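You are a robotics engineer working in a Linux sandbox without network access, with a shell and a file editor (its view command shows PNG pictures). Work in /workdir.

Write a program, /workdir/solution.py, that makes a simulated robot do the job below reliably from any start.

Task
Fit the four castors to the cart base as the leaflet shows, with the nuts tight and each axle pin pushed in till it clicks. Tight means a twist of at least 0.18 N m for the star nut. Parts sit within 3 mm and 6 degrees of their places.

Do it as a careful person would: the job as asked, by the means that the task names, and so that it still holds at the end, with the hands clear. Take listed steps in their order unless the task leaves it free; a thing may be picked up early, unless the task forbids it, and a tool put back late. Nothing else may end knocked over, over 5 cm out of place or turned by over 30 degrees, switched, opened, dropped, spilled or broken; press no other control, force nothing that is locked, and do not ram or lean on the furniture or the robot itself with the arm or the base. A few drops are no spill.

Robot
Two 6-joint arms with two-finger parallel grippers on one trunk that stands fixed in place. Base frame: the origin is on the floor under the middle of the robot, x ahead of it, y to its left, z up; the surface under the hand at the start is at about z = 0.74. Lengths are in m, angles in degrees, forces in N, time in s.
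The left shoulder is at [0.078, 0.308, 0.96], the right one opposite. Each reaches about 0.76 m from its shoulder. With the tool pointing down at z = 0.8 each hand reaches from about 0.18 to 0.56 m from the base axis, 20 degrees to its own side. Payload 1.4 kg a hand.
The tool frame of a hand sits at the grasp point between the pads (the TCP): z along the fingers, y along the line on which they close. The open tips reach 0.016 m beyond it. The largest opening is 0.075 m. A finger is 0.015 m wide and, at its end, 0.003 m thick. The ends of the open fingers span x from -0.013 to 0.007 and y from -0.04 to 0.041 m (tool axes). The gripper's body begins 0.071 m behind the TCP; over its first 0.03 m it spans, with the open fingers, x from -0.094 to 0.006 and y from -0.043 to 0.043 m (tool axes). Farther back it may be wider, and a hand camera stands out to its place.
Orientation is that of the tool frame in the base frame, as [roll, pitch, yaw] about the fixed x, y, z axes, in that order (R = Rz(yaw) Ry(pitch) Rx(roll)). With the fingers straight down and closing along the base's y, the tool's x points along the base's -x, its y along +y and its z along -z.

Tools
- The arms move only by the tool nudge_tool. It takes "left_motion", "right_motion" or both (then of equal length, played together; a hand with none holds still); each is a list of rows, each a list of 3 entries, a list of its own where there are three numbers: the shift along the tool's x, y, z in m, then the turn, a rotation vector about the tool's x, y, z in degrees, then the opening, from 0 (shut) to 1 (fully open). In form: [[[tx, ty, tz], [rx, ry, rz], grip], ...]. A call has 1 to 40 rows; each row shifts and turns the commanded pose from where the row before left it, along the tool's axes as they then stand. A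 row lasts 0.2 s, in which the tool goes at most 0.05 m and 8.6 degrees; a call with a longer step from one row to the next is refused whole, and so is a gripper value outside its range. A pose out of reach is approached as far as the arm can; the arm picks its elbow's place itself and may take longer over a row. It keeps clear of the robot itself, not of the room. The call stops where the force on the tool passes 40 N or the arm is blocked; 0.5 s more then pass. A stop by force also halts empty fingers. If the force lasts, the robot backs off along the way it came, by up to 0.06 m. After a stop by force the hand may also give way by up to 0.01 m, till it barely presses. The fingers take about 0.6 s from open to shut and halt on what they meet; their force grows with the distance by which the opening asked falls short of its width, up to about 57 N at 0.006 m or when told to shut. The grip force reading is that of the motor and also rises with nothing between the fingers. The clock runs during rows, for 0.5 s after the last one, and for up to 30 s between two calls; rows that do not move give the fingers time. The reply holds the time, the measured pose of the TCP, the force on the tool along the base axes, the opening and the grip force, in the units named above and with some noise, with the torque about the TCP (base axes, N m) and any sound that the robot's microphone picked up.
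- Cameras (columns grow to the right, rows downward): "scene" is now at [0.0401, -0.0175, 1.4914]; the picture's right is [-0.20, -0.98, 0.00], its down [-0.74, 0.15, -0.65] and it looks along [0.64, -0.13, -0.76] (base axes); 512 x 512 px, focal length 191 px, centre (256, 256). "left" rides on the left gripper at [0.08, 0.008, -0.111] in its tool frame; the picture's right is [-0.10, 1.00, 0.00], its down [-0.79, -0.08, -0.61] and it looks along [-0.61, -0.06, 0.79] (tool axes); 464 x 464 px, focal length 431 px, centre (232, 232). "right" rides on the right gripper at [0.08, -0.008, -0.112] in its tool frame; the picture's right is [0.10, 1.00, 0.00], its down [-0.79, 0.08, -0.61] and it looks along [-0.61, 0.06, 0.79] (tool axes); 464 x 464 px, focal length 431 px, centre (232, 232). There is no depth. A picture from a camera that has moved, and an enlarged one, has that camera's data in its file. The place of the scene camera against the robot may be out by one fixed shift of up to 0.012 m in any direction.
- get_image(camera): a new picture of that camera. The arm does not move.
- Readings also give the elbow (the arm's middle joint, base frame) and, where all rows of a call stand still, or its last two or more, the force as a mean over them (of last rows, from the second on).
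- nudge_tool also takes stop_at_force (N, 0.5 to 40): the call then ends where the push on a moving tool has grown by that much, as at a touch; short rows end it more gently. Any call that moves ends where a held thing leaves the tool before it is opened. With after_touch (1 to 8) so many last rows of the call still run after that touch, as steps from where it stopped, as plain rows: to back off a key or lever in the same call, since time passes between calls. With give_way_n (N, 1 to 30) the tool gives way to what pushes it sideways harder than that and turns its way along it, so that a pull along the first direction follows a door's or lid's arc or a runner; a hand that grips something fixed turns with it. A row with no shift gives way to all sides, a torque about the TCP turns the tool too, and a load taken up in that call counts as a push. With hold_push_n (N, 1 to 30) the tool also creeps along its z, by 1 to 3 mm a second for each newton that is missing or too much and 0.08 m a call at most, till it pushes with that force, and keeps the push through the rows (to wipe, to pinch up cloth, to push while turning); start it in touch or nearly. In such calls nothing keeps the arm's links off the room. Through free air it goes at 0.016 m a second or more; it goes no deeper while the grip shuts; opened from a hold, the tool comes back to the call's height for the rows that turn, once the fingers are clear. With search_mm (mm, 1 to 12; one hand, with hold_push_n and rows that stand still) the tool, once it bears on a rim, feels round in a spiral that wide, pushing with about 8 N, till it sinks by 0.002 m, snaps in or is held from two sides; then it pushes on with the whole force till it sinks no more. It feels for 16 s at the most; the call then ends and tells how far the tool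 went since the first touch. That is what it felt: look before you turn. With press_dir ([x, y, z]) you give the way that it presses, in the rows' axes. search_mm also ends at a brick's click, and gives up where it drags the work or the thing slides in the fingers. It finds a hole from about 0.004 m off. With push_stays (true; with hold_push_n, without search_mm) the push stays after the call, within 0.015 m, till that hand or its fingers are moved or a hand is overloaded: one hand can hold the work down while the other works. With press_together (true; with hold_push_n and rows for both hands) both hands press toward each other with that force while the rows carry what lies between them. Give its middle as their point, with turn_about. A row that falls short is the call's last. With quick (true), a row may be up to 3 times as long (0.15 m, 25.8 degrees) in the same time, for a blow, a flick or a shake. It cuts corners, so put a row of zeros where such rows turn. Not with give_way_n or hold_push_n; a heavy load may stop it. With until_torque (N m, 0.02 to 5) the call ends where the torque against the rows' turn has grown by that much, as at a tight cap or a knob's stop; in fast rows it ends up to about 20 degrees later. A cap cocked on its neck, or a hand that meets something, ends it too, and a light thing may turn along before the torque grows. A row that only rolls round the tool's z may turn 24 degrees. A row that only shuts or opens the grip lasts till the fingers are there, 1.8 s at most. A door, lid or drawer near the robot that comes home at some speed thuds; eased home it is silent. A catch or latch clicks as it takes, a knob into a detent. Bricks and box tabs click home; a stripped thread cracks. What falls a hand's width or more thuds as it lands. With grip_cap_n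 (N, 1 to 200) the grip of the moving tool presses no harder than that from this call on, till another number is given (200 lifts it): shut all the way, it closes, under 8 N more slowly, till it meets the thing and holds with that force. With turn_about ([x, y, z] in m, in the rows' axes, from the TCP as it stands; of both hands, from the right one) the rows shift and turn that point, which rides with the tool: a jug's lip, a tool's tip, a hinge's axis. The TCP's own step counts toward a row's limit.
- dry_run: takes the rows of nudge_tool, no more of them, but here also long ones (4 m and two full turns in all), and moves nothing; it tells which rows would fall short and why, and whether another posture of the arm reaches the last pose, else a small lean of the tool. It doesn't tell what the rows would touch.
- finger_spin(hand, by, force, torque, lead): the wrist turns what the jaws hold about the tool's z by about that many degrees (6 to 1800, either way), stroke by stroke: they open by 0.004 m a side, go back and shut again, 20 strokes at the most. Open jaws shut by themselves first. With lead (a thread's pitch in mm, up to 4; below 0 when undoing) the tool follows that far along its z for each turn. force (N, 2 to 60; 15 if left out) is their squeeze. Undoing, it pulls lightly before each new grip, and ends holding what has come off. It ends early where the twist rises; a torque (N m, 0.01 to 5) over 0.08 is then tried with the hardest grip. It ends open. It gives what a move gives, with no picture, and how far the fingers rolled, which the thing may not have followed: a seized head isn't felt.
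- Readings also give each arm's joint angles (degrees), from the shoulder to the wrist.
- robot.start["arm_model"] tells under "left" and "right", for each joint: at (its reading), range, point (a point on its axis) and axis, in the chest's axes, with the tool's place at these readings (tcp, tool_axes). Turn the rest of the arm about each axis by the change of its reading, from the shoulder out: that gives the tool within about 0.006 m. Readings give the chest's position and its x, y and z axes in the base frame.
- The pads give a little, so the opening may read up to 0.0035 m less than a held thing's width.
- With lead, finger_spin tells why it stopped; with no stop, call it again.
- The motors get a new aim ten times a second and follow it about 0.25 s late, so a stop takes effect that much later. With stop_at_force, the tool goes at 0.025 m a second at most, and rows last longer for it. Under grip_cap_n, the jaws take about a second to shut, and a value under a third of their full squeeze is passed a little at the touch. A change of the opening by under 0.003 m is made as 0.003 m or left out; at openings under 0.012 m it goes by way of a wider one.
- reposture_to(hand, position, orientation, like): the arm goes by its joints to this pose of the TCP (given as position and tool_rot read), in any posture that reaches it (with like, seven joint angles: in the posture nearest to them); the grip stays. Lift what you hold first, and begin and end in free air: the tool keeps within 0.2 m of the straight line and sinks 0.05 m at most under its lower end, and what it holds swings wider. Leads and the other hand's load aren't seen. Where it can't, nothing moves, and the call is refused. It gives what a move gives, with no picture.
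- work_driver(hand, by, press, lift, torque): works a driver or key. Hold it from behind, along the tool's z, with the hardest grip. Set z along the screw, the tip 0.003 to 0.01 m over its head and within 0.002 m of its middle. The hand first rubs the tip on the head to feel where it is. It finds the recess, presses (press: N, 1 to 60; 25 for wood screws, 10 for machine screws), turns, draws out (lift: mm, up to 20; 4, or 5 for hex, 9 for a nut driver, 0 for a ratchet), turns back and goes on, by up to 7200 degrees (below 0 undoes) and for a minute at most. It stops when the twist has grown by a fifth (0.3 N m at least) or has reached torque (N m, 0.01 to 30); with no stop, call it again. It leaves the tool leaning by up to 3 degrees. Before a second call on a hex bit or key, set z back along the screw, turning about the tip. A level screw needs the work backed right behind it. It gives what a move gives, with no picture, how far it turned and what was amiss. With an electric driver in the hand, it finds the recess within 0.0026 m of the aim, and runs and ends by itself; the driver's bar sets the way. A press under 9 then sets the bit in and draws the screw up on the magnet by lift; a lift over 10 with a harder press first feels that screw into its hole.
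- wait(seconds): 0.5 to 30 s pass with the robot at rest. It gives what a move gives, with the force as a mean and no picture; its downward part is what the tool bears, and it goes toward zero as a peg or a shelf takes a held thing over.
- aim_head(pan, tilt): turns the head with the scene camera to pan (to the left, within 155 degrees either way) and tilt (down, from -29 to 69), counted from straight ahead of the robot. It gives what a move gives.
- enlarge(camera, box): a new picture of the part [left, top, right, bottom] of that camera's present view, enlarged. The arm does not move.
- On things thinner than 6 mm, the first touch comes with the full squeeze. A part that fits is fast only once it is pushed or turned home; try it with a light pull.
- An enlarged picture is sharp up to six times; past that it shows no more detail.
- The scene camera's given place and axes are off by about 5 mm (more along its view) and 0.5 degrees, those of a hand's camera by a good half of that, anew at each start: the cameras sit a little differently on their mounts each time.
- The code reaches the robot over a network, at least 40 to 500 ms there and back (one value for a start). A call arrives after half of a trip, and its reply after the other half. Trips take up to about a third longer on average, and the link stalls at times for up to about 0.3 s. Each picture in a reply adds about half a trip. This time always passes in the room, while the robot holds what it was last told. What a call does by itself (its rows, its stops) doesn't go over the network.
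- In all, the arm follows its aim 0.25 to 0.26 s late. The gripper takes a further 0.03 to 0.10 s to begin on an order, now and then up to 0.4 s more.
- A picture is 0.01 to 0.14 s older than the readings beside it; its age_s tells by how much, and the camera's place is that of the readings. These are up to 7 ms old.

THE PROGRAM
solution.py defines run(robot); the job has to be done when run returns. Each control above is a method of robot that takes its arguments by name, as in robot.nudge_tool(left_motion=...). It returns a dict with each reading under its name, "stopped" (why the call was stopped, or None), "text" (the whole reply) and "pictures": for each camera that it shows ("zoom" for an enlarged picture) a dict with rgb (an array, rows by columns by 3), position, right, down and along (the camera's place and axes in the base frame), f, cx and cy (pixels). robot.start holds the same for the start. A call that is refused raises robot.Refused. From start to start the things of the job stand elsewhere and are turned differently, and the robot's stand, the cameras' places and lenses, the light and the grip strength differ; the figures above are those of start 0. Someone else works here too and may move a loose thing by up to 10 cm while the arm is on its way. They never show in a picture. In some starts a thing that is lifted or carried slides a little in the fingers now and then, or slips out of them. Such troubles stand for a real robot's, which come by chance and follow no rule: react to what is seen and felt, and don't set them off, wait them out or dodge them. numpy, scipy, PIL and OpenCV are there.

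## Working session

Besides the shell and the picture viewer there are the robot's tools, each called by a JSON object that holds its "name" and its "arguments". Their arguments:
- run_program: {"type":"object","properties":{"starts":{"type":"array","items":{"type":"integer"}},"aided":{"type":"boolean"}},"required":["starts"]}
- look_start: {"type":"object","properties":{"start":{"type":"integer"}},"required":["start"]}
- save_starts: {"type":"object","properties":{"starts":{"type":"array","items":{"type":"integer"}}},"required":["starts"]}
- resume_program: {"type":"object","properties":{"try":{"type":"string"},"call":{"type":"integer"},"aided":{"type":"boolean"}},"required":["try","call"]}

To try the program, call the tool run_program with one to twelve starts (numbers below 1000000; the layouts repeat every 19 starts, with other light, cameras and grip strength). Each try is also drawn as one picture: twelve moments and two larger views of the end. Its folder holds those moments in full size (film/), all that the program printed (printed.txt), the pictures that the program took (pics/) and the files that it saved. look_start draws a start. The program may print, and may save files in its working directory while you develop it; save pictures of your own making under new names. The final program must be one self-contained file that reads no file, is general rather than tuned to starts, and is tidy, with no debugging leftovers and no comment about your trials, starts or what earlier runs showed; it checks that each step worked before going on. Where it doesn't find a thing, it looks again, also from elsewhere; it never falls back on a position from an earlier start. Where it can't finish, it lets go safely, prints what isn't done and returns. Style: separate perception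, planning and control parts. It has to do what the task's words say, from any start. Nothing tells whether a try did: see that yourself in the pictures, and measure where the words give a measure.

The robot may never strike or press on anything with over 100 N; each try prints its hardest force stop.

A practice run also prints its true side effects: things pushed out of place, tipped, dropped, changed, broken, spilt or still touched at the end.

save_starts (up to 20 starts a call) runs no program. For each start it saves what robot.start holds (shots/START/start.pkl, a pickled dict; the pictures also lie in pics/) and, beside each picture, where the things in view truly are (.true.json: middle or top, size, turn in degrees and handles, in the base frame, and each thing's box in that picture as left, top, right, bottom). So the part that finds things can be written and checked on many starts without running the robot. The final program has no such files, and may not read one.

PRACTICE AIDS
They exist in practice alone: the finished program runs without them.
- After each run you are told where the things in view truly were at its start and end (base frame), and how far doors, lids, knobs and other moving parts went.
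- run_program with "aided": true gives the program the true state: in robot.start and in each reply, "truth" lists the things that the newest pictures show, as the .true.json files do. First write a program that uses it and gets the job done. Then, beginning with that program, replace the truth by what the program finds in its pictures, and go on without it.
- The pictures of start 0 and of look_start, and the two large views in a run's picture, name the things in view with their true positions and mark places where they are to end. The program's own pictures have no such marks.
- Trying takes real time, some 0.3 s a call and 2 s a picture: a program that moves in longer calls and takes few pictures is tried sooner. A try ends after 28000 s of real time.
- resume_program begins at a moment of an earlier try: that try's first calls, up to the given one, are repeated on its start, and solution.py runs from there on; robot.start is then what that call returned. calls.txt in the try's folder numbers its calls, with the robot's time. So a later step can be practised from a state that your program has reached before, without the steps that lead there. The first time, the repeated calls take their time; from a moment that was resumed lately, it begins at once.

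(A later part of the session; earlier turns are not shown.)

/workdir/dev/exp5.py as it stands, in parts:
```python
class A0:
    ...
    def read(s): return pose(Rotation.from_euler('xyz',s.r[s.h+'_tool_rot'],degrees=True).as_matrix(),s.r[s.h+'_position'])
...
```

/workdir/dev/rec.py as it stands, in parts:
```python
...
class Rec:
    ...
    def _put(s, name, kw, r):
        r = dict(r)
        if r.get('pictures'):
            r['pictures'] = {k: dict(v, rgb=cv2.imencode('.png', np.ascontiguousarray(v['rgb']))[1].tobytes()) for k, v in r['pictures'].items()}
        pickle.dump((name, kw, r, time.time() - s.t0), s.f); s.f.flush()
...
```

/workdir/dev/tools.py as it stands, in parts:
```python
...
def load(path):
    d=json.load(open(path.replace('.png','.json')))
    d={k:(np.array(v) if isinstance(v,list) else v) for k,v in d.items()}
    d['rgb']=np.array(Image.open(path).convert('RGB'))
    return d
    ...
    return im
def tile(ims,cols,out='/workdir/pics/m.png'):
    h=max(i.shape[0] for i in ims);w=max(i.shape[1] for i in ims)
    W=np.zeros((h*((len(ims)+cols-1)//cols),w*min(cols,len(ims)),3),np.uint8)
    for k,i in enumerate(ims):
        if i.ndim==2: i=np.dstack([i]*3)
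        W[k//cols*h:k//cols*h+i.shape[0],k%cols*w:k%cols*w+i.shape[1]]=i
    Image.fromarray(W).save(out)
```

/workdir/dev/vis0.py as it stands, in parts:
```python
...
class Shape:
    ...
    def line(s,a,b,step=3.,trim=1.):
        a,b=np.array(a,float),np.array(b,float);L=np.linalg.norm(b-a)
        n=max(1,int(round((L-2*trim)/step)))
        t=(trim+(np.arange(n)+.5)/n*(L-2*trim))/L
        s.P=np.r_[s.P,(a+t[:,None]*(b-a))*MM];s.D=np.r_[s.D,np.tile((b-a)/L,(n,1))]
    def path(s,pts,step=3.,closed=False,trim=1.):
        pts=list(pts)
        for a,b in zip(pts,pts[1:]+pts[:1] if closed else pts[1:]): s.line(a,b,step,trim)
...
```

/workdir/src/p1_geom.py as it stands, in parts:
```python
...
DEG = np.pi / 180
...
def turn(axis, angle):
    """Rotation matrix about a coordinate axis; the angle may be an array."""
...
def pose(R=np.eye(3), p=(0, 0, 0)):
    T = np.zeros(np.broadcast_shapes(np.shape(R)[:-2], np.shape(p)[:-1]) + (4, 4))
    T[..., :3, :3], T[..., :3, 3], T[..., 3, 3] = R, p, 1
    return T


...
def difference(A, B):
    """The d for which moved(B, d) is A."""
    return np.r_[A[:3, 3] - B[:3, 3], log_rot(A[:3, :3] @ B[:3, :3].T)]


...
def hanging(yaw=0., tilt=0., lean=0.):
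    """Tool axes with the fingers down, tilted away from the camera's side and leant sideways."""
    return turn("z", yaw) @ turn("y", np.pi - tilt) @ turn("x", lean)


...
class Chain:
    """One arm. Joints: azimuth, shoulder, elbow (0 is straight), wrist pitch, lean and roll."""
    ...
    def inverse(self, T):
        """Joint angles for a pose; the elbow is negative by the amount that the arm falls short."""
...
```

{"name": "run_program", "arguments": {"starts": [0,1,2,7,9,12,13,14,16,18,29,42], "aided": true}}

```text
start 0: the program ran to its end; ended at 152 s after 118 calls; force stops 0; side effects: none; picture: runs/008_start0/film.png
truly, at the start (base frame, m): cart base middle [0.545, -0.08, 0.773], turned -90.0 degrees; bumper pad middle [0.37, 0.287, 0.753], turned 104.0 degrees; castor fork middle [0.392, 0.16, 0.771], turned -90.0 degrees; castor wheel middle [0.392, -0.301, 0.776], turned -90.0 degrees; bumper pad middle [0.474, 0.298, 0.753], turned -90.0 degrees; castor fork middle [0.474, 0.16, 0.771], turned -90.0 degrees; castor wheel middle [0.474, -0.301, 0.776], turned -90.0 degrees; bumper pad middle [0.556, 0.298, 0.753], turned -90.0 degrees; castor fork middle [0.556, 0.16, 0.771], turned -90.0 degrees; castor wheel middle [0.556, -0.301, 0.776], turned -90.0 degrees; bumper pad middle [0.638, 0.298, 0.753], turned -90.0 degrees; castor fork middle [0.638, 0.16, 0.771], turned -90.0 degrees; castor wheel middle [0.638, -0.301, 0.776], turned -90.0 degrees; axle pin middle [0.397, -0.385, 0.763], turned -90.0 degrees; axle pin middle [0.479, -0.385, 0.763], turned -90.0 degrees; axle pin middle [0.561, -0.385, 0.763], turned -90.0 degrees
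truly, at the end (base frame, m): cart base middle [0.545, -0.08, 0.773], turned -90.0 degrees; bumper pad middle [0.37, 0.287, 0.753], turned 104.0 degrees; castor fork middle [0.392, 0.16, 0.771], turned -90.0 degrees; castor wheel middle [0.392, -0.301, 0.776], turned -90.0 degrees; bumper pad middle [0.474, 0.298, 0.753], turned -90.0 degrees; castor fork middle [0.497, 0.14, 0.771], turned -93.0 degrees; castor wheel middle [0.474, -0.301, 0.776], turned -90.0 degrees; bumper pad middle [0.556, 0.298, 0.753], turned -90.0 degrees; castor fork middle [0.556, 0.16, 0.771], turned -90.0 degrees; castor wheel middle [0.556, -0.301, 0.776], turned -90.0 degrees; castor fork middle [0.638, 0.16, 0.771], turned -90.0 degrees; castor wheel middle [0.638, -0.301, 0.776], turned -90.0 degrees; star nut middle [0.465, -0.471, 0.757], turned 172.0 degrees; axle pin middle [0.397, -0.385, 0.763], turned -90.0 degrees; star nut middle [0.539, -0.462, 0.757], turned 37.0 degrees; axle pin middle [0.479, -0.385, 0.763], turned -90.0 degrees
time 65.1 55.70310354232788
time 152.0 113.07977247238159

start 1: the program ran to its end; ended at 177 s after 118 calls; force stops 0; side effects: none; picture: runs/008_start1/film.png
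truly, at the start (base frame, m): cart base middle [0.554, -0.107, 0.773], turned -90.0 degrees; bumper pad middle [0.374, 0.283, 0.753], turned 80.0 degrees; castor fork middle [0.392, 0.16, 0.771], turned -90.0 degrees; castor wheel middle [0.392, -0.301, 0.776], turned -90.0 degrees; bumper pad middle [0.474, 0.298, 0.753], turned -90.0 degrees; castor fork middle [0.474, 0.16, 0.771], turned -90.0 degrees; castor wheel middle [0.474, -0.301, 0.776], turned -90.0 degrees; bumper pad middle [0.556, 0.298, 0.753], turned -90.0 degrees; castor fork middle [0.556, 0.16, 0.771], turned -90.0 degrees; castor wheel middle [0.556, -0.301, 0.776], turned -90.0 degrees; bumper pad middle [0.638, 0.298, 0.753], turned -90.0 degrees; castor fork middle [0.638, 0.16, 0.771], turned -90.0 degrees; castor wheel middle [0.638, -0.301, 0.776], turned -90.0 degrees; star nut middle [0.375, -0.432, 0.757], turned -42.0 degrees; axle pin middle [0.397, -0.385, 0.763], turned -90.0 degrees; star nut middle [0.518, -0.456, 0.757], turned -34.0 degrees
truly, at the end (base frame, m): cart base middle [0.554, -0.107, 0.773], turned -90.0 degrees; bumper pad middle [0.374, 0.283, 0.753], turned 80.0 degrees; castor fork middle [0.392, 0.16, 0.771], turned -90.0 degrees; castor wheel middle [0.392, -0.301, 0.776], turned -90.0 degrees; bumper pad middle [0.474, 0.298, 0.753], turned -90.0 degrees; castor fork middle [0.474, 0.16, 0.771], turned -90.0 degrees; castor wheel middle [0.474, -0.301, 0.776], turned -90.0 degrees; bumper pad middle [0.556, 0.298, 0.753], turned -90.0 degrees; castor fork middle [0.556, 0.16, 0.771], turned -90.0 degrees; castor wheel middle [0.556, -0.301, 0.776], turned -90.0 degrees; bumper pad middle [0.638, 0.298, 0.753], turned -90.0 degrees; castor fork middle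 [0.638, 0.16, 0.771], turned -90.0 degrees; castor wheel middle [0.638, -0.301, 0.776], turned -90.0 degrees; star nut middle [0.375, -0.432, 0.757], turned -42.0 degrees; axle pin middle [0.397, -0.385, 0.763], turned -90.0 degrees; star nut middle [0.518, -0.456, 0.757], turned -34.0 degrees
time 75.5 62.245169162750244
time 176.7 126.72624635696411

start 2: the program ran to its end; ended at 187 s after 118 calls; force stops 0; side effects: none; picture: runs/008_start2/film.png
truly, at the start (base frame, m): cart base middle [0.554, 0.081, 0.773], turned 85.0 degrees; bumper pad middle [0.392, 0.448, 0.753], turned -90.0 degrees; castor fork middle [0.392, 0.31, 0.771], turned -90.0 degrees; castor wheel middle [0.392, -0.151, 0.776], turned -90.0 degrees; bumper pad middle [0.474, 0.448, 0.753], turned -90.0 degrees; castor fork middle [0.474, 0.31, 0.771], turned -90.0 degrees; castor wheel middle [0.474, -0.151, 0.776], turned -90.0 degrees; bumper pad middle [0.556, 0.448, 0.753], turned -90.0 degrees; castor fork middle [0.556, 0.31, 0.771], turned -90.0 degrees; castor wheel middle [0.556, -0.151, 0.776], turned -90.0 degrees; castor fork middle [0.638, 0.31, 0.771], turned -90.0 degrees; castor wheel middle [0.638, -0.151, 0.776], turned -90.0 degrees; star nut middle [0.434, -0.364, 0.757], turned 140.0 degrees; star nut middle [0.52, -0.401, 0.748], turned 77.0 degrees; axle pin middle [0.479, -0.235, 0.763], turned -90.0 degrees; star nut middle [0.365, -0.38, 0.749], turned 80.0 degrees
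truly, at the end (base frame, m): cart base middle [0.554, 0.081, 0.773], turned 85.0 degrees; bumper pad middle [0.392, 0.448, 0.753], turned -90.0 degrees; castor fork middle [0.392, 0.31, 0.771], turned -90.0 degrees; castor wheel middle [0.392, -0.151, 0.776], turned -90.0 degrees; bumper pad middle [0.474, 0.448, 0.753], turned -90.0 degrees; castor fork middle [0.474, 0.31, 0.771], turned -90.0 degrees; castor wheel middle [0.474, -0.151, 0.776], turned -90.0 degrees; bumper pad middle [0.556, 0.448, 0.753], turned -90.0 degrees; castor fork middle [0.556, 0.31, 0.771], turned -90.0 degrees; castor wheel middle [0.556, -0.151, 0.776], turned -90.0 degrees; castor wheel middle [0.638, -0.151, 0.776], turned -90.0 degrees; star nut middle [0.434, -0.364, 0.757], turned 140.0 degrees; axle pin middle [0.397, -0.235, 0.763], turned -90.0 degrees; star nut middle [0.52, -0.401, 0.748], turned 77.0 degrees; axle pin middle [0.479, -0.235, 0.763], turned -90.0 degrees; star nut middle [0.365, -0.38, 0.749], turned 80.0 degrees
time: 5.3
left_position: [0.1799, 0.511, 0.9494]
left_tool_rot: [179.6, -0.3, -119.8]
left_ft_force: [-0.2, -1.0, 0.0]
left_wrist_torque: [-0.02, 0.01, 0.03]
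left_finger_gap: 0.075
left_grip_force: 0.1
left_joint angles: [-60.2, 3.9, 0.0, 107.6, 68.8, 90.4, 0.0]
left_elbow: [0.079, 0.3329, 1.223]
ri
time: 78.9
left_position: [0.1805, 0.5133, 0.9487]
left_tool_rot: [179.6, -0.4, -120.1]
left_ft_force: [-0.2, -0.1, -0.4]
left_wrist_torque: [0.0, 0.01, -0.03]
left_finger_gap: 0.075
left_grip_force: 0.1
left_joint angles: [-60.2, 4.5, 0.0, 107.1, 68.8, 90.4, -0.3]
left_elbow: [0.08, 0.3348, 1.2228]
time 78.9 70.07982444763184
time 186.7 149.60919523239136

start 7: the program ran to its end; ended at 159 s after 118 calls; force stops 0; side effects: none; picture: runs/008_start7/film.png
truly, at the start (base frame, m): cart base middle [0.55, 0.024, 0.773], turned -91.0 degrees; bumper pad middle [0.401, 0.404, 0.753], turned -91.0 degrees; castor fork middle [0.4, 0.266, 0.771], turned -91.0 degrees; castor wheel middle [0.394, -0.195, 0.776], turned -91.0 degrees; bumper pad middle [0.483, 0.403, 0.753], turned -91.0 degrees; castor fork middle [0.482, 0.265, 0.771], turned -91.0 degrees; castor wheel middle [0.476, -0.196, 0.776], turned -91.0 degrees; bumper pad middle [0.565, 0.402, 0.753], turned -91.0 degrees; castor fork middle [0.564, 0.264, 0.771], turned -91.0 degrees; castor wheel middle [0.558, -0.197, 0.776], turned -91.0 degrees; bumper pad middle [0.647, 0.401, 0.753], turned -91.0 degrees; castor fork middle [0.646, 0.263, 0.771], turned -91.0 degrees; castor wheel middle [0.64, -0.198, 0.776], turned -91.0 degrees; star nut middle [0.388, -0.459, 0.748], turned 170.0 degrees; axle pin middle [0.398, -0.279, 0.763], turned -91.0 degrees; star nut middle [0.338, -0.434, 0.748], turned -98.0 degrees
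truly, at the end (base frame, m): cart base middle [0.55, 0.024, 0.773], turned -91.0 degrees; bumper pad middle [0.401, 0.404, 0.753], turned -91.0 degrees; castor fork middle [0.4, 0.266, 0.771], turned -91.0 degrees; castor wheel middle [0.394, -0.195, 0.776], turned -91.0 degrees; bumper pad middle [0.483, 0.403, 0.753], turned -91.0 degrees; castor fork middle [0.482, 0.265, 0.771], turned -91.0 degrees; castor wheel middle [0.476, -0.196, 0.776], turned -91.0 degrees; bumper pad middle [0.565, 0.402, 0.753], turned -91.0 degrees; castor fork middle [0.564, 0.264, 0.771], turned -91.0 degrees; castor wheel middle [0.558, -0.197, 0.776], turned -91.0 degrees; castor fork middle [0.646, 0.263, 0.771], turned -91.0 degrees; castor wheel middle [0.64, -0.198, 0.776], turned -91.0 degrees; star nut middle [0.388, -0.459, 0.748], turned 170.0 degrees; axle pin middle [0.398, -0.279, 0.763], turned -91.0 degrees; star nut middle [0.338, -0.434, 0.748], turned -98.0 degrees; axle pin middle [0.48, -0.28, 0.763], turned -91.0 degrees
time: 5.8
left_position: [0.1781, 0.5098, 0.9507]
left_tool_rot: [179.8, -0.4, -120.5]
left_ft_force: [-0.5, 0.7, 0.4]
left_wrist_torque: [-0.03, 0.01, 0.02]
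left_finger_gap: 0.075
left_grip_force: 0.0
left_joint angles: [-60.3, 3.6, 0.0, 107.7, 69.2, 90.3, -0.8]
left_elbow: [0.0779, 0.332, 1.223]
r
time: 67.6
left_position: [0.1806, 0.5133, 0.9503]
left_tool_rot: [179.7, -0.1, -121.1]
left_ft_force: [1.0, -0.2, -0.2]
left_wrist_torque: [0.0, 0.02, -0.01]
left_finger_gap: 0.0748
left_grip_force: 0.0
left_joint angles: [-60.1, 4.2, 0.0, 107.0, 68.9, 90.3, -1.2]
left_elbow: [0.08, 0.3338, 1.2229]
time 67.6 60.127033948898315
time 159.0 132.13971257209778

start 9: the program ran to its end; ended at 136 s after 118 calls; force stops 0; side effects: none; picture: runs/008_start9/film.png
truly, at the start (base frame, m): cart base middle [0.545, -0.03, 0.773], turned -90.0 degrees; bumper pad middle [0.364, 0.333, 0.753], turned -159.0 degrees; castor fork middle [0.392, 0.21, 0.771], turned -90.0 degrees; castor wheel middle [0.392, -0.251, 0.776], turned -90.0 degrees; bumper pad middle [0.474, 0.348, 0.753], turned -90.0 degrees; castor fork middle [0.474, 0.21, 0.771], turned -90.0 degrees; castor wheel middle [0.474, -0.251, 0.776], turned -90.0 degrees; bumper pad middle [0.556, 0.348, 0.753], turned -90.0 degrees; castor fork middle [0.556, 0.21, 0.771], turned -90.0 degrees; castor wheel middle [0.556, -0.251, 0.776], turned -90.0 degrees; bumper pad middle [0.679, 0.34, 0.753], turned -62.0 degrees; castor fork middle [0.638, 0.21, 0.771], turned -90.0 degrees; castor wheel middle [0.638, -0.251, 0.776], turned -90.0 degrees; star nut middle [0.416, -0.395, 0.757], turned -14.0 degrees; axle pin middle [0.397, -0.335, 0.763], turned -90.0 degrees; star nut middle [0.4, -0.479, 0.749], turned 156.0 degrees
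truly, at the end (base frame, m): cart base middle [0.545, -0.03, 0.773], turned -90.0 degrees; bumper pad middle [0.364, 0.333, 0.753], turned -159.0 degrees; castor fork middle [0.392, 0.21, 0.771], turned -90.0 degrees; castor wheel middle [0.392, -0.251, 0.776], turned -90.0 degrees; bumper pad middle [0.474, 0.348, 0.753], turned -90.0 degrees; castor fork middle [0.474, 0.21, 0.771], turned -90.0 degrees; castor wheel middle [0.474, -0.251, 0.776], turned -90.0 degrees; bumper pad middle [0.556, 0.348, 0.753], turned -90.0 degrees; castor fork middle [0.556, 0.21, 0.771], turned -90.0 degrees; castor wheel middle [0.556, -0.251, 0.776], turned -90.0 degrees; castor fork middle [0.638, 0.21, 0.771], turned -90.0 degrees; castor wheel middle [0.638, -0.251, 0.776], turned -90.0 degrees; star nut middle [0.416, -0.395, 0.757], turned -14.0 degrees; axle pin middle [0.397, -0.335, 0.763], turned -90.0 degrees; star nut middle [0.4, -0.479, 0.749], turned 156.0 degrees; axle pin middle [0.479, -0.335, 0.763], turned -90.0 degrees
time 57.5 47.59517312049866
time 135.7 104.09392833709717

start 12: the program ran to its end; ended at 162 s after 118 calls; force stops 0; side effects: none; picture: runs/008_start12/film.png
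truly, at the start (base frame, m): cart base middle [0.542, -0.05, 0.773], turned 95.0 degrees; bumper pad middle [0.359, 0.359, 0.753], turned 57.0 degrees; castor fork middle [0.392, 0.21, 0.771], turned -90.0 degrees; castor wheel middle [0.392, -0.251, 0.776], turned -90.0 degrees; bumper pad middle [0.474, 0.348, 0.753], turned -90.0 degrees; castor fork middle [0.474, 0.21, 0.771], turned -90.0 degrees; castor wheel middle [0.474, -0.251, 0.776], turned -90.0 degrees; bumper pad middle [0.556, 0.348, 0.753], turned -90.0 degrees; castor fork middle [0.556, 0.21, 0.771], turned -90.0 degrees; castor wheel middle [0.556, -0.251, 0.776], turned -90.0 degrees; bumper pad middle [0.638, 0.348, 0.753], turned -90.0 degrees; castor fork middle [0.638, 0.21, 0.771], turned -90.0 degrees; castor wheel middle [0.638, -0.251, 0.776], turned -90.0 degrees; star nut middle [0.421, -0.429, 0.757], turned 166.0 degrees; axle pin middle [0.397, -0.335, 0.763], turned -90.0 degrees; star nut middle [0.328, -0.46, 0.751], turned -59.0 degrees
truly, at the end (base frame, m): cart base middle [0.542, -0.05, 0.773], turned 95.0 degrees; bumper pad middle [0.359, 0.359, 0.753], turned 57.0 degrees; castor fork middle [0.392, 0.21, 0.771], turned -90.0 degrees; castor wheel middle [0.392, -0.251, 0.776], turned -90.0 degrees; bumper pad middle [0.474, 0.348, 0.753], turned -90.0 degrees; castor fork middle [0.474, 0.21, 0.771], turned -90.0 degrees; castor wheel middle [0.474, -0.251, 0.776], turned -90.0 degrees; bumper pad middle [0.556, 0.348, 0.753], turned -90.0 degrees; castor fork middle [0.556, 0.21, 0.771], turned -90.0 degrees; castor wheel middle [0.556, -0.251, 0.776], turned -90.0 degrees; castor fork middle [0.638, 0.21, 0.771], turned -90.0 degrees; castor wheel middle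 [0.638, -0.251, 0.776], turned -90.0 degrees; star nut middle [0.421, -0.429, 0.757], turned 166.0 degrees; axle pin middle [0.397, -0.335, 0.763], turned -90.0 degrees; star nut middle [0.328, -0.46, 0.751], turned -59.0 degrees; axle pin middle [0.479, -0.335, 0.763], turned -90.0 degrees
time 69.3 56.7307813167572
time 162.2 122.02378749847412

start 13: the program ran to its end; ended at 181 s after 118 calls; force stops 0; side effects: none; picture: runs/008_start13/film.png
truly, at the start (base frame, m): cart base middle [0.545, -0.03, 0.773], turned -90.0 degrees; bumper pad middle [0.396, 0.358, 0.753], turned -100.0 degrees; castor fork middle [0.392, 0.21, 0.771], turned -90.0 degrees; castor wheel middle [0.392, -0.251, 0.776], turned -90.0 degrees; bumper pad middle [0.474, 0.348, 0.753], turned -90.0 degrees; castor fork middle [0.474, 0.21, 0.771], turned -90.0 degrees; castor wheel middle [0.474, -0.251, 0.776], turned -90.0 degrees; bumper pad middle [0.556, 0.348, 0.753], turned -90.0 degrees; castor fork middle [0.556, 0.21, 0.771], turned -90.0 degrees; castor wheel middle [0.556, -0.251, 0.776], turned -90.0 degrees; bumper pad middle [0.673, 0.37, 0.753], turned -44.0 degrees; castor fork middle [0.638, 0.21, 0.771], turned -90.0 degrees; castor wheel middle [0.638, -0.251, 0.776], turned -90.0 degrees; axle pin middle [0.397, -0.335, 0.763], turned -90.0 degrees; star nut middle [0.331, -0.458, 0.752], turned -43.0 degrees; axle pin middle [0.479, -0.335, 0.763], turned -90.0 degrees
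truly, at the end (base frame, m): cart base middle [0.545, -0.03, 0.773], turned -90.0 degrees; bumper pad middle [0.396, 0.358, 0.753], turned -100.0 degrees; castor fork middle [0.392, 0.21, 0.771], turned -90.0 degrees; castor wheel middle [0.392, -0.251, 0.776], turned -90.0 degrees; bumper pad middle [0.474, 0.348, 0.753], turned -90.0 degrees; castor fork middle [0.474, 0.21, 0.771], turned -90.0 degrees; castor wheel middle [0.474, -0.251, 0.776], turned -90.0 degrees; bumper pad middle [0.556, 0.348, 0.753], turned -90.0 degrees; castor fork middle [0.556, 0.21, 0.771], turned -90.0 degrees; castor wheel middle [0.556, -0.251, 0.776], turned -90.0 degrees; castor fork middle [0.638, 0.21, 0.771], turned -90.0 degrees; castor wheel middle [0.638, -0.251, 0.776], turned -90.0 degrees; star nut middle [0.404, -0.456, 0.757], turned 11.0 degrees; axle pin middle [0.397, -0.335, 0.763], turned -90.0 degrees; star nut middle [0.331, -0.458, 0.752], turned -43.0 degrees; axle pin middle [0.479, -0.335, 0.763], turned -90.0 degrees
time 78.0 65.91065716743469
time 181.0 132.62215185165405

start 14: the program ran to its end; ended at 167 s after 118 calls; force stops 0; side effects: none; picture: runs/008_start14/film.png
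truly, at the start (base frame, m): cart base middle [0.545, -0.03, 0.773], turned -90.0 degrees; bumper pad middle [0.392, 0.348, 0.753], turned -90.0 degrees; castor fork middle [0.392, 0.21, 0.771], turned -90.0 degrees; castor wheel middle [0.392, -0.251, 0.776], turned -90.0 degrees; bumper pad middle [0.474, 0.348, 0.753], turned -90.0 degrees; castor fork middle [0.474, 0.21, 0.771], turned -90.0 degrees; castor wheel middle [0.474, -0.251, 0.776], turned -90.0 degrees; bumper pad middle [0.556, 0.348, 0.753], turned -90.0 degrees; castor fork middle [0.556, 0.21, 0.771], turned -90.0 degrees; castor wheel middle [0.556, -0.251, 0.776], turned -90.0 degrees; bumper pad middle [0.655, 0.318, 0.753], turned 21.0 degrees; castor fork middle [0.638, 0.21, 0.771], turned -90.0 degrees; castor wheel middle [0.638, -0.251, 0.776], turned -90.0 degrees; star nut middle [0.411, -0.504, 0.748], turned -16.0 degrees; axle pin middle [0.397, -0.335, 0.763], turned -90.0 degrees; star nut middle [0.537, -0.483, 0.751], turned -66.0 degrees
truly, at the end (base frame, m): cart base middle [0.545, -0.03, 0.773], turned -90.0 degrees; bumper pad middle [0.392, 0.348, 0.753], turned -90.0 degrees; castor fork middle [0.392, 0.21, 0.771], turned -90.0 degrees; castor wheel middle [0.392, -0.251, 0.776], turned -90.0 degrees; bumper pad middle [0.474, 0.348, 0.753], turned -90.0 degrees; castor fork middle [0.474, 0.21, 0.771], turned -90.0 degrees; castor wheel middle [0.474, -0.251, 0.776], turned -90.0 degrees; bumper pad middle [0.556, 0.348, 0.753], turned -90.0 degrees; castor fork middle [0.556, 0.21, 0.771], turned -90.0 degrees; castor wheel middle [0.556, -0.251, 0.776], turned -90.0 degrees; castor fork middle [0.638, 0.21, 0.771], turned -90.0 degrees; castor wheel middle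 [0.638, -0.251, 0.776], turned -90.0 degrees; star nut middle [0.411, -0.504, 0.748], turned -16.0 degrees; axle pin middle [0.397, -0.335, 0.763], turned -90.0 degrees; star nut middle [0.537, -0.483, 0.751], turned -66.0 degrees; axle pin middle [0.479, -0.335, 0.763], turned -90.0 degrees
time 71.3 62.45650672912598
time 166.9 124.50635576248169

start 16: the program ran to its end; ended at 148 s after 118 calls; force stops 0; side effects: none; picture: runs/008_start16/film.png
truly, at the start (base frame, m): cart base middle [0.545, 0.02, 0.773], turned -90.0 degrees; bumper pad middle [0.392, 0.398, 0.753], turned -90.0 degrees; castor fork middle [0.392, 0.26, 0.771], turned -90.0 degrees; castor wheel middle [0.392, -0.201, 0.776], turned -90.0 degrees; bumper pad middle [0.474, 0.398, 0.753], turned -90.0 degrees; castor fork middle [0.474, 0.26, 0.771], turned -90.0 degrees; castor wheel middle [0.474, -0.201, 0.776], turned -90.0 degrees; bumper pad middle [0.556, 0.398, 0.753], turned -90.0 degrees; castor fork middle [0.556, 0.26, 0.771], turned -90.0 degrees; castor wheel middle [0.556, -0.201, 0.776], turned -90.0 degrees; bumper pad middle [0.662, 0.411, 0.753], turned -46.0 degrees; castor fork middle [0.638, 0.26, 0.771], turned -90.0 degrees; castor wheel middle [0.638, -0.201, 0.776], turned -90.0 degrees; star nut middle [0.41, -0.323, 0.757], turned 147.0 degrees; axle pin middle [0.397, -0.285, 0.763], turned -90.0 degrees; star nut middle [0.347, -0.454, 0.748], turned -106.0 degrees
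truly, at the end (base frame, m): cart base middle [0.545, 0.02, 0.773], turned -90.0 degrees; bumper pad middle [0.392, 0.398, 0.753], turned -90.0 degrees; castor fork middle [0.392, 0.26, 0.771], turned -90.0 degrees; castor wheel middle [0.392, -0.201, 0.776], turned -90.0 degrees; bumper pad middle [0.474, 0.398, 0.753], turned -90.0 degrees; castor fork middle [0.474, 0.26, 0.771], turned -90.0 degrees; castor wheel middle [0.474, -0.201, 0.776], turned -90.0 degrees; bumper pad middle [0.556, 0.398, 0.753], turned -90.0 degrees; castor fork middle [0.556, 0.26, 0.771], turned -90.0 degrees; castor wheel middle [0.556, -0.201, 0.776], turned -90.0 degrees; castor fork middle [0.638, 0.26, 0.771], turned -90.0 degrees; castor wheel middle [0.638, -0.201, 0.776], turned -90.0 degrees; star nut middle [0.41, -0.323, 0.757], turned 147.0 degrees; axle pin middle [0.397, -0.285, 0.763], turned -90.0 degrees; star nut middle [0.347, -0.454, 0.748], turned -106.0 degrees; axle pin middle [0.479, -0.285, 0.763], turned -90.0 degrees
time: 4.8
left_position: [0.1799, 0.5109, 0.9498]
left_tool_rot: [179.8, -0.4, -120.5]
left_ft_force: [0.9, -0.2, -0.3]
left_wrist_torque: [0.02, 0.03, 0.02]
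left_finger_gap: 0.075
left_grip_force: 0.0
left_joint angles: [-60.1, 4.0, 0.0, 107.4, 69.0, 90.2, -0.6]
left_elbow: [0.079, 0.3332, 1.2229]

time: 62.7
left_position: [0.1813, 0.5131, 0.9484]
left_tool_rot: [179.8, -0.3, -120.9]
left_ft_force: [0.0, -0.9, -0.5]
left_wrist_torque: [0.0, 0.0, 0.02]
left_finger_gap: 0.0747
left_grip_force: 0.0
left_joint angles: [-60.0, 4.5, 0.0, 107.2, 68.6, 90.2, -0.9]
left_elbow: [0.08, 0.335, 1.223]
rig
time 62.7 59.33824634552002
time 147.9 125.19661164283752

start 18: the program ran to its end; ended at 153 s after 118 calls; force stops 0; side effects: none; picture: runs/008_start18/film.png
truly, at the start (base frame, m): cart base middle [0.544, 0.019, 0.773], turned -90.0 degrees; bumper pad middle [0.359, 0.408, 0.753], turned 172.0 degrees; castor fork middle [0.391, 0.259, 0.771], turned -90.0 degrees; castor wheel middle [0.392, -0.202, 0.776], turned -90.0 degrees; bumper pad middle [0.472, 0.397, 0.753], turned -90.0 degrees; castor fork middle [0.473, 0.259, 0.771], turned -90.0 degrees; castor wheel middle [0.474, -0.202, 0.776], turned -90.0 degrees; bumper pad middle [0.554, 0.397, 0.753], turned -90.0 degrees; castor fork middle [0.555, 0.259, 0.771], turned -90.0 degrees; castor wheel middle [0.556, -0.201, 0.776], turned -90.0 degrees; bumper pad middle [0.664, 0.414, 0.753], turned 50.0 degrees; castor fork middle [0.637, 0.259, 0.771], turned -90.0 degrees; castor wheel middle [0.638, -0.201, 0.776], turned -90.0 degrees; star nut middle [0.51, -0.404, 0.757], turned -6.0 degrees; axle pin middle [0.397, -0.286, 0.763], turned -90.0 degrees; star nut middle [0.331, -0.317, 0.751], turned 130.0 degrees
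truly, at the end (base frame, m): cart base middle [0.544, 0.019, 0.773], turned -90.0 degrees; bumper pad middle [0.359, 0.408, 0.753], turned 172.0 degrees; castor fork middle [0.391, 0.259, 0.771], turned -90.0 degrees; castor wheel middle [0.392, -0.202, 0.776], turned -90.0 degrees; bumper pad middle [0.472, 0.397, 0.753], turned -90.0 degrees; castor fork middle [0.473, 0.259, 0.771], turned -90.0 degrees; castor wheel middle [0.474, -0.202, 0.776], turned -90.0 degrees; bumper pad middle [0.554, 0.397, 0.753], turned -90.0 degrees; castor fork middle [0.555, 0.259, 0.771], turned -90.0 degrees; castor wheel middle [0.556, -0.201, 0.776], turned -90.0 degrees; castor fork middle [0.637, 0.259, 0.771], turned -90.0 degrees; castor wheel middle [0.638, -0.201, 0.776], turned -90.0 degrees; star nut middle [0.51, -0.404, 0.757], turned -6.0 degrees; axle pin middle [0.397, -0.286, 0.763], turned -90.0 degrees; star nut middle [0.331, -0.317, 0.751], turned 130.0 degrees; axle pin middle [0.479, -0.286, 0.763], turned -90.0 degrees
time: 5.4
left_position: [0.1793, 0.5102, 0.9499]
left_tool_rot: [179.6, -0.1, -119.9]
left_ft_force: [-0.9, -0.4, 0.4]
left_wrist_torque: [-0.02, 0.01, 0.0]
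left_finger_gap: 0.075
left_grip_force: 0.0
left_joint angles: [-60.1, 3.4, 0.0, 107.9, 68.7, 90.4, -0.1]
left_elbow: [0.0782, 0.3309, 1.2241]
time: 65.4
left_position: [0.1812, 0.5103, 0.9489]
left_tool_rot: [179.4, -0.1, -120.5]
left_ft_force: [0.0, -0.5, 0.1]
left_wrist_torque: [0.01, 0.0, 0.0]
left_finger_gap: 0.075
left_grip_force: 0.1
left_joint angles: [-59.6, 3.7, 0.0, 107.9, 68.5, 90.6, -0.1]
left_elbow: [0.0791, 0.3319, 1.223]
ri
time 65.4 58.936283826828
time 153.3 125.49862933158875

start 29: the program ran to its end; ended at 151 s after 118 calls; force stops 0; side effects: none; picture: runs/008_start29/film.png
truly, at the start (base frame, m): cart base middle [0.545, 0.07, 0.773], turned -90.0 degrees; bumper pad middle [0.392, 0.448, 0.753], turned -90.0 degrees; castor fork middle [0.392, 0.31, 0.771], turned -90.0 degrees; castor wheel middle [0.392, -0.151, 0.776], turned -90.0 degrees; bumper pad middle [0.474, 0.448, 0.753], turned -90.0 degrees; castor fork middle [0.474, 0.31, 0.771], turned -90.0 degrees; castor wheel middle [0.474, -0.151, 0.776], turned -90.0 degrees; bumper pad middle [0.556, 0.448, 0.753], turned -90.0 degrees; castor fork middle [0.556, 0.31, 0.771], turned -90.0 degrees; castor wheel middle [0.556, -0.151, 0.776], turned -90.0 degrees; castor fork middle [0.638, 0.31, 0.771], turned -90.0 degrees; castor wheel middle [0.638, -0.151, 0.776], turned -90.0 degrees; star nut middle [0.476, -0.381, 0.749], turned -150.0 degrees; axle pin middle [0.397, -0.235, 0.763], turned -90.0 degrees; star nut middle [0.521, -0.288, 0.757], turned -46.0 degrees; star nut middle [0.388, -0.363, 0.757], turned 171.0 degrees
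truly, at the end (base frame, m): cart base middle [0.545, 0.07, 0.773], turned -90.0 degrees; bumper pad middle [0.392, 0.448, 0.753], turned -90.0 degrees; castor fork middle [0.371, 0.25, 0.771], turned -88.0 degrees; castor wheel middle [0.392, -0.151, 0.776], turned -90.0 degrees; bumper pad middle [0.474, 0.448, 0.753], turned -90.0 degrees; castor fork middle [0.474, 0.31, 0.771], turned -90.0 degrees; castor wheel middle [0.474, -0.151, 0.776], turned -90.0 degrees; bumper pad middle [0.556, 0.448, 0.753], turned -90.0 degrees; castor fork middle [0.556, 0.31, 0.771], turned -90.0 degrees; castor wheel middle [0.556, -0.151, 0.776], turned -90.0 degrees; castor wheel middle [0.638, -0.151, 0.776], turned -90.0 degrees; star nut middle [0.476, -0.381, 0.749], turned -150.0 degrees; axle pin middle [0.397, -0.235, 0.763], turned -90.0 degrees; star nut middle [0.521, -0.288, 0.757], turned -46.0 degrees; axle pin middle [0.479, -0.235, 0.763], turned -90.0 degrees; star nut middle [0.388, -0.363, 0.757], turned 171.0 degrees
time: 4.9
left_position: [0.1793, 0.5105, 0.9506]
left_tool_rot: [179.8, -0.3, -119.9]
left_ft_force: [-0.2, -0.4, -0.4]
left_wrist_torque: [0.04, 0.0, 0.0]
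left_finger_gap: 0.0749
left_grip_force: 0.1
left_joint angles: [-60.3, 3.8, 0.0, 107.4, 69.1, 90.2, -0.2]
left_elbow: [0.0791, 0.3318, 1.2231]
time: 63.3
left_position: [0.1809, 0.5123, 0.9494]
left_tool_rot: [-180.0, -0.1, -120.4]
left_ft_force: [-0.2, 0.0, 0.9]
left_wrist_torque: [0.01, 0.01, 0.0]
left_finger_gap: 0.0749
left_grip_force: 0.1
left_joint angles: [-60.2, 4.0, 0.0, 107.4, 68.6, 90.0, -0.6]
left_elbow: [0.0791, 0.3329, 1.223]
time 63.3 60.64329218864441
time 151.1 129.3737554550171

start 42: the program ran to its end; ended at 144 s after 118 calls; force stops 0; side effects: none; picture: runs/008_start42/film.png
truly, at the start (base frame, m): cart base middle [0.545, -0.03, 0.773], turned -90.0 degrees; bumper pad middle [0.369, 0.346, 0.753], turned -150.0 degrees; castor fork middle [0.392, 0.21, 0.771], turned -90.0 degrees; castor wheel middle [0.392, -0.251, 0.776], turned -90.0 degrees; bumper pad middle [0.474, 0.348, 0.753], turned -90.0 degrees; castor fork middle [0.474, 0.21, 0.771], turned -90.0 degrees; castor wheel middle [0.474, -0.251, 0.776], turned -90.0 degrees; bumper pad middle [0.556, 0.348, 0.753], turned -90.0 degrees; castor fork middle [0.556, 0.21, 0.771], turned -90.0 degrees; castor wheel middle [0.556, -0.251, 0.776], turned -90.0 degrees; castor fork middle [0.638, 0.21, 0.771], turned -90.0 degrees; castor wheel middle [0.638, -0.251, 0.776], turned -90.0 degrees; star nut middle [0.349, -0.508, 0.748], turned 155.0 degrees; axle pin middle [0.397, -0.335, 0.763], turned -90.0 degrees; star nut middle [0.365, -0.44, 0.757], turned 155.0 degrees; axle pin middle [0.479, -0.335, 0.763], turned -90.0 degrees
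truly, at the end (base frame, m): cart base middle [0.545, -0.03, 0.773], turned -90.0 degrees; bumper pad middle [0.369, 0.346, 0.753], turned -150.0 degrees; castor fork middle [0.392, 0.21, 0.771], turned -90.0 degrees; castor wheel middle [0.392, -0.251, 0.776], turned -90.0 degrees; bumper pad middle [0.474, 0.348, 0.753], turned -90.0 degrees; castor fork middle [0.453, 0.188, 0.771], turned -88.0 degrees; castor wheel middle [0.474, -0.251, 0.776], turned -90.0 degrees; bumper pad middle [0.556, 0.348, 0.753], turned -90.0 degrees; castor fork middle [0.556, 0.21, 0.771], turned -90.0 degrees; castor wheel middle [0.556, -0.251, 0.776], turned -90.0 degrees; castor fork middle [0.638, 0.21, 0.771], turned -90.0 degrees; castor wheel middle [0.638, -0.251, 0.776], turned -90.0 degrees; star nut middle [0.349, -0.508, 0.748], turned 155.0 degrees; axle pin middle [0.397, -0.335, 0.763], turned -90.0 degrees; star nut middle [0.365, -0.44, 0.757], turned 155.0 degrees; axle pin middle [0.479, -0.335, 0.763], turned -90.0 degrees
time 62.5 56.49558210372925
time 143.7 111.28511214256287
```

```bash
cd /workdir; cat > dev/off.py <<'E'
"""offline helpers: import * after building the source parts"""
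import sys,pickle,json,glob,time
from PIL import Image
import os
for f in sorted(glob.glob('/workdir/src/p*.py')): exec(compile(open(f).read(),f,'exec'))
np.set_printoptions(precision=2,suppress=True,linewidth=200)
def calls(d,pics=True):
    out=[];f=open((d if d.startswith('/') else '/workdir/runs/'+d)+'/calls.pkl','rb')
    while True:
        try: c=pickle.load(f)
        except Exception: return out
        if pics: dec(c)
        out.append(c)
def dec(c):
    for v in (c[2].get('pictures') or {}).values():
        if isinstance(v['rgb'],bytes): v['rgb']=cv2.imdecode(np.frombuffer(v['rgb'],np.uint8),1)
    return c
def pic(c): return list(dec(c)[2]['pictures'].values())[0]
def readT(r,h): return pose(Rotation.from_euler('xyz',r[h+'_tool_rot'],degrees=True).as_matrix(),r[h+'_position'])
def tile(ims,cols,out='/workdir/pics/m.png',size=None):
    if size: ims=[cv2.resize(i,(size,int(size*i.shape[0]/i.shape[1])),interpolation=cv2.INTER_AREA) for i in ims]
    h=max(i.shape[0] for i in ims);w=max(i.shape[1] for i in ims)
    W=np.zeros((h*((len(ims)+cols-1)//cols),w*min(cols,len(ims)),3),np.uint8)
    for k,i in enumerate(ims):
        if i.ndim==2: i=np.dstack([i]*3)
        W[k//cols*h:k//cols*h+i.shape[0],k%cols*w:k%cols*w+i.shape[1]]=i
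    Image.fromarray(W).save(out)
def crop(im,box,sc,gain=1,grid=10):
    l,t,r,b=box
    im=cv2.resize(im[t:b,l:r],None,fx=sc,fy=sc,interpolation=cv2.INTER_CUBIC)
    im=np.clip(im*float(gain),0,255).astype(np.uint8)
    for x in range((l//grid+1)*grid,r,grid):
        cv2.line(im,(int((x-l)*sc),0),(int((x-l)*sc),6),(255,255,0),1)
        if x%(2*grid)==0: cv2.putText(im,str(x),(int((x-l)*sc)-10,18),0,.35,(255,255,0))
    for y in range((t//grid+1)*grid,b,grid):
        cv2.line(im,(0,int((y-t)*sc)),(6,int((y-t)*sc)),(255,255,0),1)
        if y%(2*grid)==0: cv2.putText(im,str(y),(8,int((y-t)*sc)+4),0,.35,(255,255,0))
    return im
E
cat > /tmp/a.py <<'E'
import sys;sys.path.insert(0,'/workdir/dev')
from off import *
np.set_printoptions(precision=1)
for st in (0,2,13):
    C=calls(f'008_start{st}',False);ch=Chain(C[0][2],'left')
    if st==2: print(C[1][2]['text'][-420:])
    N=C[-72:]
    for k,x in enumerate((.35,.5)):
        S=N[36*k:36*k+36];T=pose(hanging(-90*DEG),(x,.1,.86));az=ch.inverse(T)[0];Rz=turn('z',az)
        E=np.array([(lambda d:np.r_[d[:3]@Rz*1e3,d[3:]@Rz/DEG])(difference(readT(c[2],'left'),T)) for c in S])
        Q=np.array([(ch.inverse(readT(c[2],'left'))-ch.inverse(T))/DEG for c in S])
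        print('start',st,'x',x,'q',ch.inverse(T)/DEG)
        for nm,idx in(('zero',range(0,7)),('updown',range(8,19,2)),('up',range(7,19,2)),('steps',range(19,29)),('slow',range(30,35,2))):
            idx=list(idx);e=E[idx].copy()
            if nm=='steps': e[:,2]+=2*np.arange(1,11)
            if nm=='up': e[:,2]-=20
            print('  ',nm,'r',e[:,0],'t',e[:,1],'z',e[:,2], 'el' if nm=='zero' else '',Q[idx,2] if nm=='zero' else '')
E
python3 /tmp/a.py
```

```text
start 0 x 0.35 q [-40.1  28.1  83.4  68.5   0.   49.9]
   zero r [-1.6 -1.1 -1.1 -1.1 -1.1 -1.  -1. ] t [-1.6 -1.6 -1.6 -1.6 -1.6 -1.6 -1.6] z [0.7 0.7 0.7 0.7 0.7 0.7 0.7] el [0.4 0.4 0.4 0.4 0.4 0.4 0.4]
   updown r [2.  2.  0.9 0.1 1.2 2.2] t [-0.8 -0.3 -0.8 -0.4 -1.1 -0.5] z [4.5 4.5 3.1 3.1 4.1 5.5]  
   up r [-2.4 -2.5 -3.5 -4.2 -3.5 -3.4] t [-1.6 -0.5 -0.6 -0.6 -0.2 -0.1] z [-7.1 -5.7 -7.7 -7.8 -6.9 -6.2]  
   steps r [1.7 2.1 1.9 2.6 1.9 2.  2.4 1.6 2.3 2.4] t [-0.6 -0.7 -0.5 -0.8 -1.2 -0.5 -0.7 -0.7 -0.7 -0.6] z [5.4 4.4 3.7 4.2 4.6 5.1 4.5 4.7 5.2 6.1]  
   slow r [1.8 2.6 1.9] t [-0.3 -0.4 -0.7] z [4.2 4.8 4.7]  
start 0 x 0.5 q [-29.   61.1  25.9  92.9   0.   61. ]
   zero r [1.  0.1 0.2 0.2 0.2 0.2 0.3] t [-0.8 -0.5 -0.5 -0.5 -0.4 -0.4 -0.4] z [2.1 2.2 2.2 2.2 2.2 2.2 2.3] el [0.6 0.6 0.5 0.5 0.5 0.5 0.7]
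   updown r [-2.4 -2.3 -0.9 -2.7 -1.5 -1.3] t [-0.6 -0.  -0.4  0.1 -1.3 -0.7] z [ -9.7  -6.8  -5.9  -8.4 -10.2  -5.4]  
   up r [14.7 12.4 13.  13.1 14.8 12. ] t [-0.4  0.   0.3  0.7 -0.1 -1.1] z [2.9 4.4 3.4 2.6 3.8 3.4]  
   steps r [-1.9 -1.5 -1.7 -1.  -0.5 -2.6 -2.  -0.3 -0.8 -1.7] t [-0.1 -0.4 -0.4  0.  -0.5 -0.2 -0.3  0.1  0.1 -0.2] z [-6.5 -5.  -6.7 -5.  -3.6 -6.6 -4.7 -3.9 -4.6 -6.5]  
   slow r [-2.9 -1.3 -0.6] t [-0.2  0.2  0.5] z [-8.  -7.4 -4.7]  
]
right_ft_force: [0.0, 0.4, 1.1]
right_wrist_torque: [-0.01, 0.02, -0.02]
right_finger_gap: 0.075
right_grip_force: 0.0
right_joint angles: [-28.9, 4.9, 0.0, 101.2, 73.5, 90.6, -28.7]
right_elbow: [0.0969, -0.3211, 1.2231]
left joints allow a turn about the tool's z of: [120.0, -120.0]
chest position: [0.0001, 0.0002, 0.9598]
chest axes: [[1.0, 0.0, 0.0], [0.0, 1.0, 0.0], [0.0, 0.0, 1.0]]
head pan, tilt: [6.5, 51.4]
start 2 x 0.35 q [-40.1  28.1  83.4  68.5   0.   49.9]
   zero r [-3.4 -3.1 -3.1 -2.9 -2.9 -3.  -3. ] t [1.1 1.3 1.3 1.3 1.3 1.4 1.4] z [-0.1 -0.6 -0.6 -0.5 -0.5 -0.5 -0.5] el [0.7 0.6 0.6 0.6 0.6 0.6 0.6]
   updown r [ 0.4  0.5 -0.3  0.6 -0.1 -0.5] t [0.9 1.7 1.6 1.7 1.6 0.9] z [3.1 3.6 3.6 3.4 3.6 3.1]  
   up r [-4.1 -5.  -5.1 -5.3 -5.4 -5.6] t [1.4 1.4 1.5 1.9 1.7 2. ] z [-8.4 -7.8 -8.7 -8.2 -9.1 -8.7]  
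   steps r [-0.7 -0.1 -0.4 -0.7 -0.4 -0.6 -0.3 -0.2  0.  -0. ] t [1.4 1.7 1.7 1.5 1.  1.5 1.4 1.2 1.3 1.3] z [2.8 3.  3.5 2.6 2.8 2.7 2.5 2.9 3.1 3.2]  
   slow r [-0.3 -0.2 -0.2] t [1.6 0.9 1.2] z [3.5 2.9 3.4]  
start 2 x 0.5 q [-29.   61.1  25.9  92.9   0.   61. ]
   zero r [-0.7 -0.4 -0.5 -0.5 -0.5 -0.5 -0.5] t [-0.2 -0.   0.1  0.1  0.1  0.2  0.2] z [3.3 3.4 3.3 3.3 3.2 3.2 3.1] el [0.4 0.5 0.6 0.6 0.6 0.6 0.3]
   updown r [-0.8 -1.5 -0.7  0.2 -2.3 -1.4] t [0.2 0.5 0.6 0.7 1.  1.4] z [ 0.3  0.1  0.1  1.5 -3.1 -1.5]  
   up r [-1.8 -1.9 -1.9 -1.5 -1.3 -2.9] t [0.8 0.2 0.9 1.  1.3 1.1] z [ 0.2 -1.3 -2.  -1.5 -0.3 -4.4]  
   steps r [-1.8 -1.9 -1.2 -1.9 -1.7 -1.8 -1.4 -1.2 -0.8 -0.4] t [0.8 0.2 0.1 0.8 0.9 1.  0.9 0.9 0.6 1.1] z [-1.5 -1.4  0.2 -0.7 -0.8 -0.3  0.5  0.7  1.7  2.1]  
   slow r [-1.  -1.3 -2.1] t [1.2 1.1 1.7] z [ 0.8 -1.6 -3.4]  
start 13 x 0.35 q [-40.1  28.1  83.4  68.5   0.   49.9]
   zero r [-2.7 -2.7 -2.6 -2.6 -2.6 -2.6 -2.5] t [ 0.1 -0.1  0.   0.  -0.1 -0.1  0. ] z [2.8 2.7 2.7 2.7 2.7 2.7 2.7] el [0.5 0.5 0.5 0.5 0.4 0.4 0.4]
   updown r [0.9 2.2 0.7 0.2 1.9 2. ] t [ 0.3  0.3 -0.1  0.2  0.8  0.8] z [3.9 4.6 4.2 3.9 5.  5.1]  
   up r [-4.2 -2.6 -3.1 -3.2 -3.6 -2.9] t [0.5 0.6 0.3 0.6 0.9 0.5] z [-7.5 -6.  -6.7 -7.  -7.4 -6.5]  
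   steps r [0.5 0.7 0.7 0.  0.5 1.  1.5 1.3 0.9 1.3] t [0.4 0.2 0.4 0.6 0.5 0.2 0.9 0.6 1.  0.2] z [4.3 3.8 3.7 3.8 3.7 4.5 4.3 4.8 3.8 4.6]  
   slow r [1.6 1.3 1.6] t [0.4 0.5 0.3] z [4.6 4.9 4.6]  
start 13 x 0.5 q [-29.   61.1  25.9  92.9   0.   61. ]
   zero r [0.3 0.7 0.8 0.8 0.9 0.9 0.9] t [-1.8 -1.3 -1.3 -1.3 -1.2 -1.2 -1.1] z [4.9 5.2 5.2 5.2 5.1 5.1 5.1] el [0.6 0.5 0.5 0.5 0.4 0.4 0.4]
   updown r [-1.2 -0.7 -2.1 -0.4 -2.1 -0.9] t [-0.7 -0.7 -0.6 -0.9 -0.1 -0. ] z [-1.5 -2.4 -3.7 -0.7 -4.1 -1.7]  
   up r [-0.4 -0.3 -1.9 -0.9  0.1 -0.5] t [-1.2 -0.3 -0.3 -0.3 -0.4  0.2] z [ 1.7  1.2 -2.1  1.   1.8 -0.6]  
   steps r [-1.7 -1.2 -2.4 -1.2 -1.4 -1.2 -1.6 -1.6 -1.5 -1.5] t [-0.4 -0.2  0.  -0.5 -0.2  0.1 -0.3 -0.3 -0.2 -0.2] z [-2.4 -2.5 -3.6 -2.1 -2.7 -0.8 -1.7 -2.6 -0.9 -2.1]  
   slow r [-0.  -1.6 -0.7] t [ 0.1 -0.1  0.2] z [ 0.3 -2.3 -0.6]  
```

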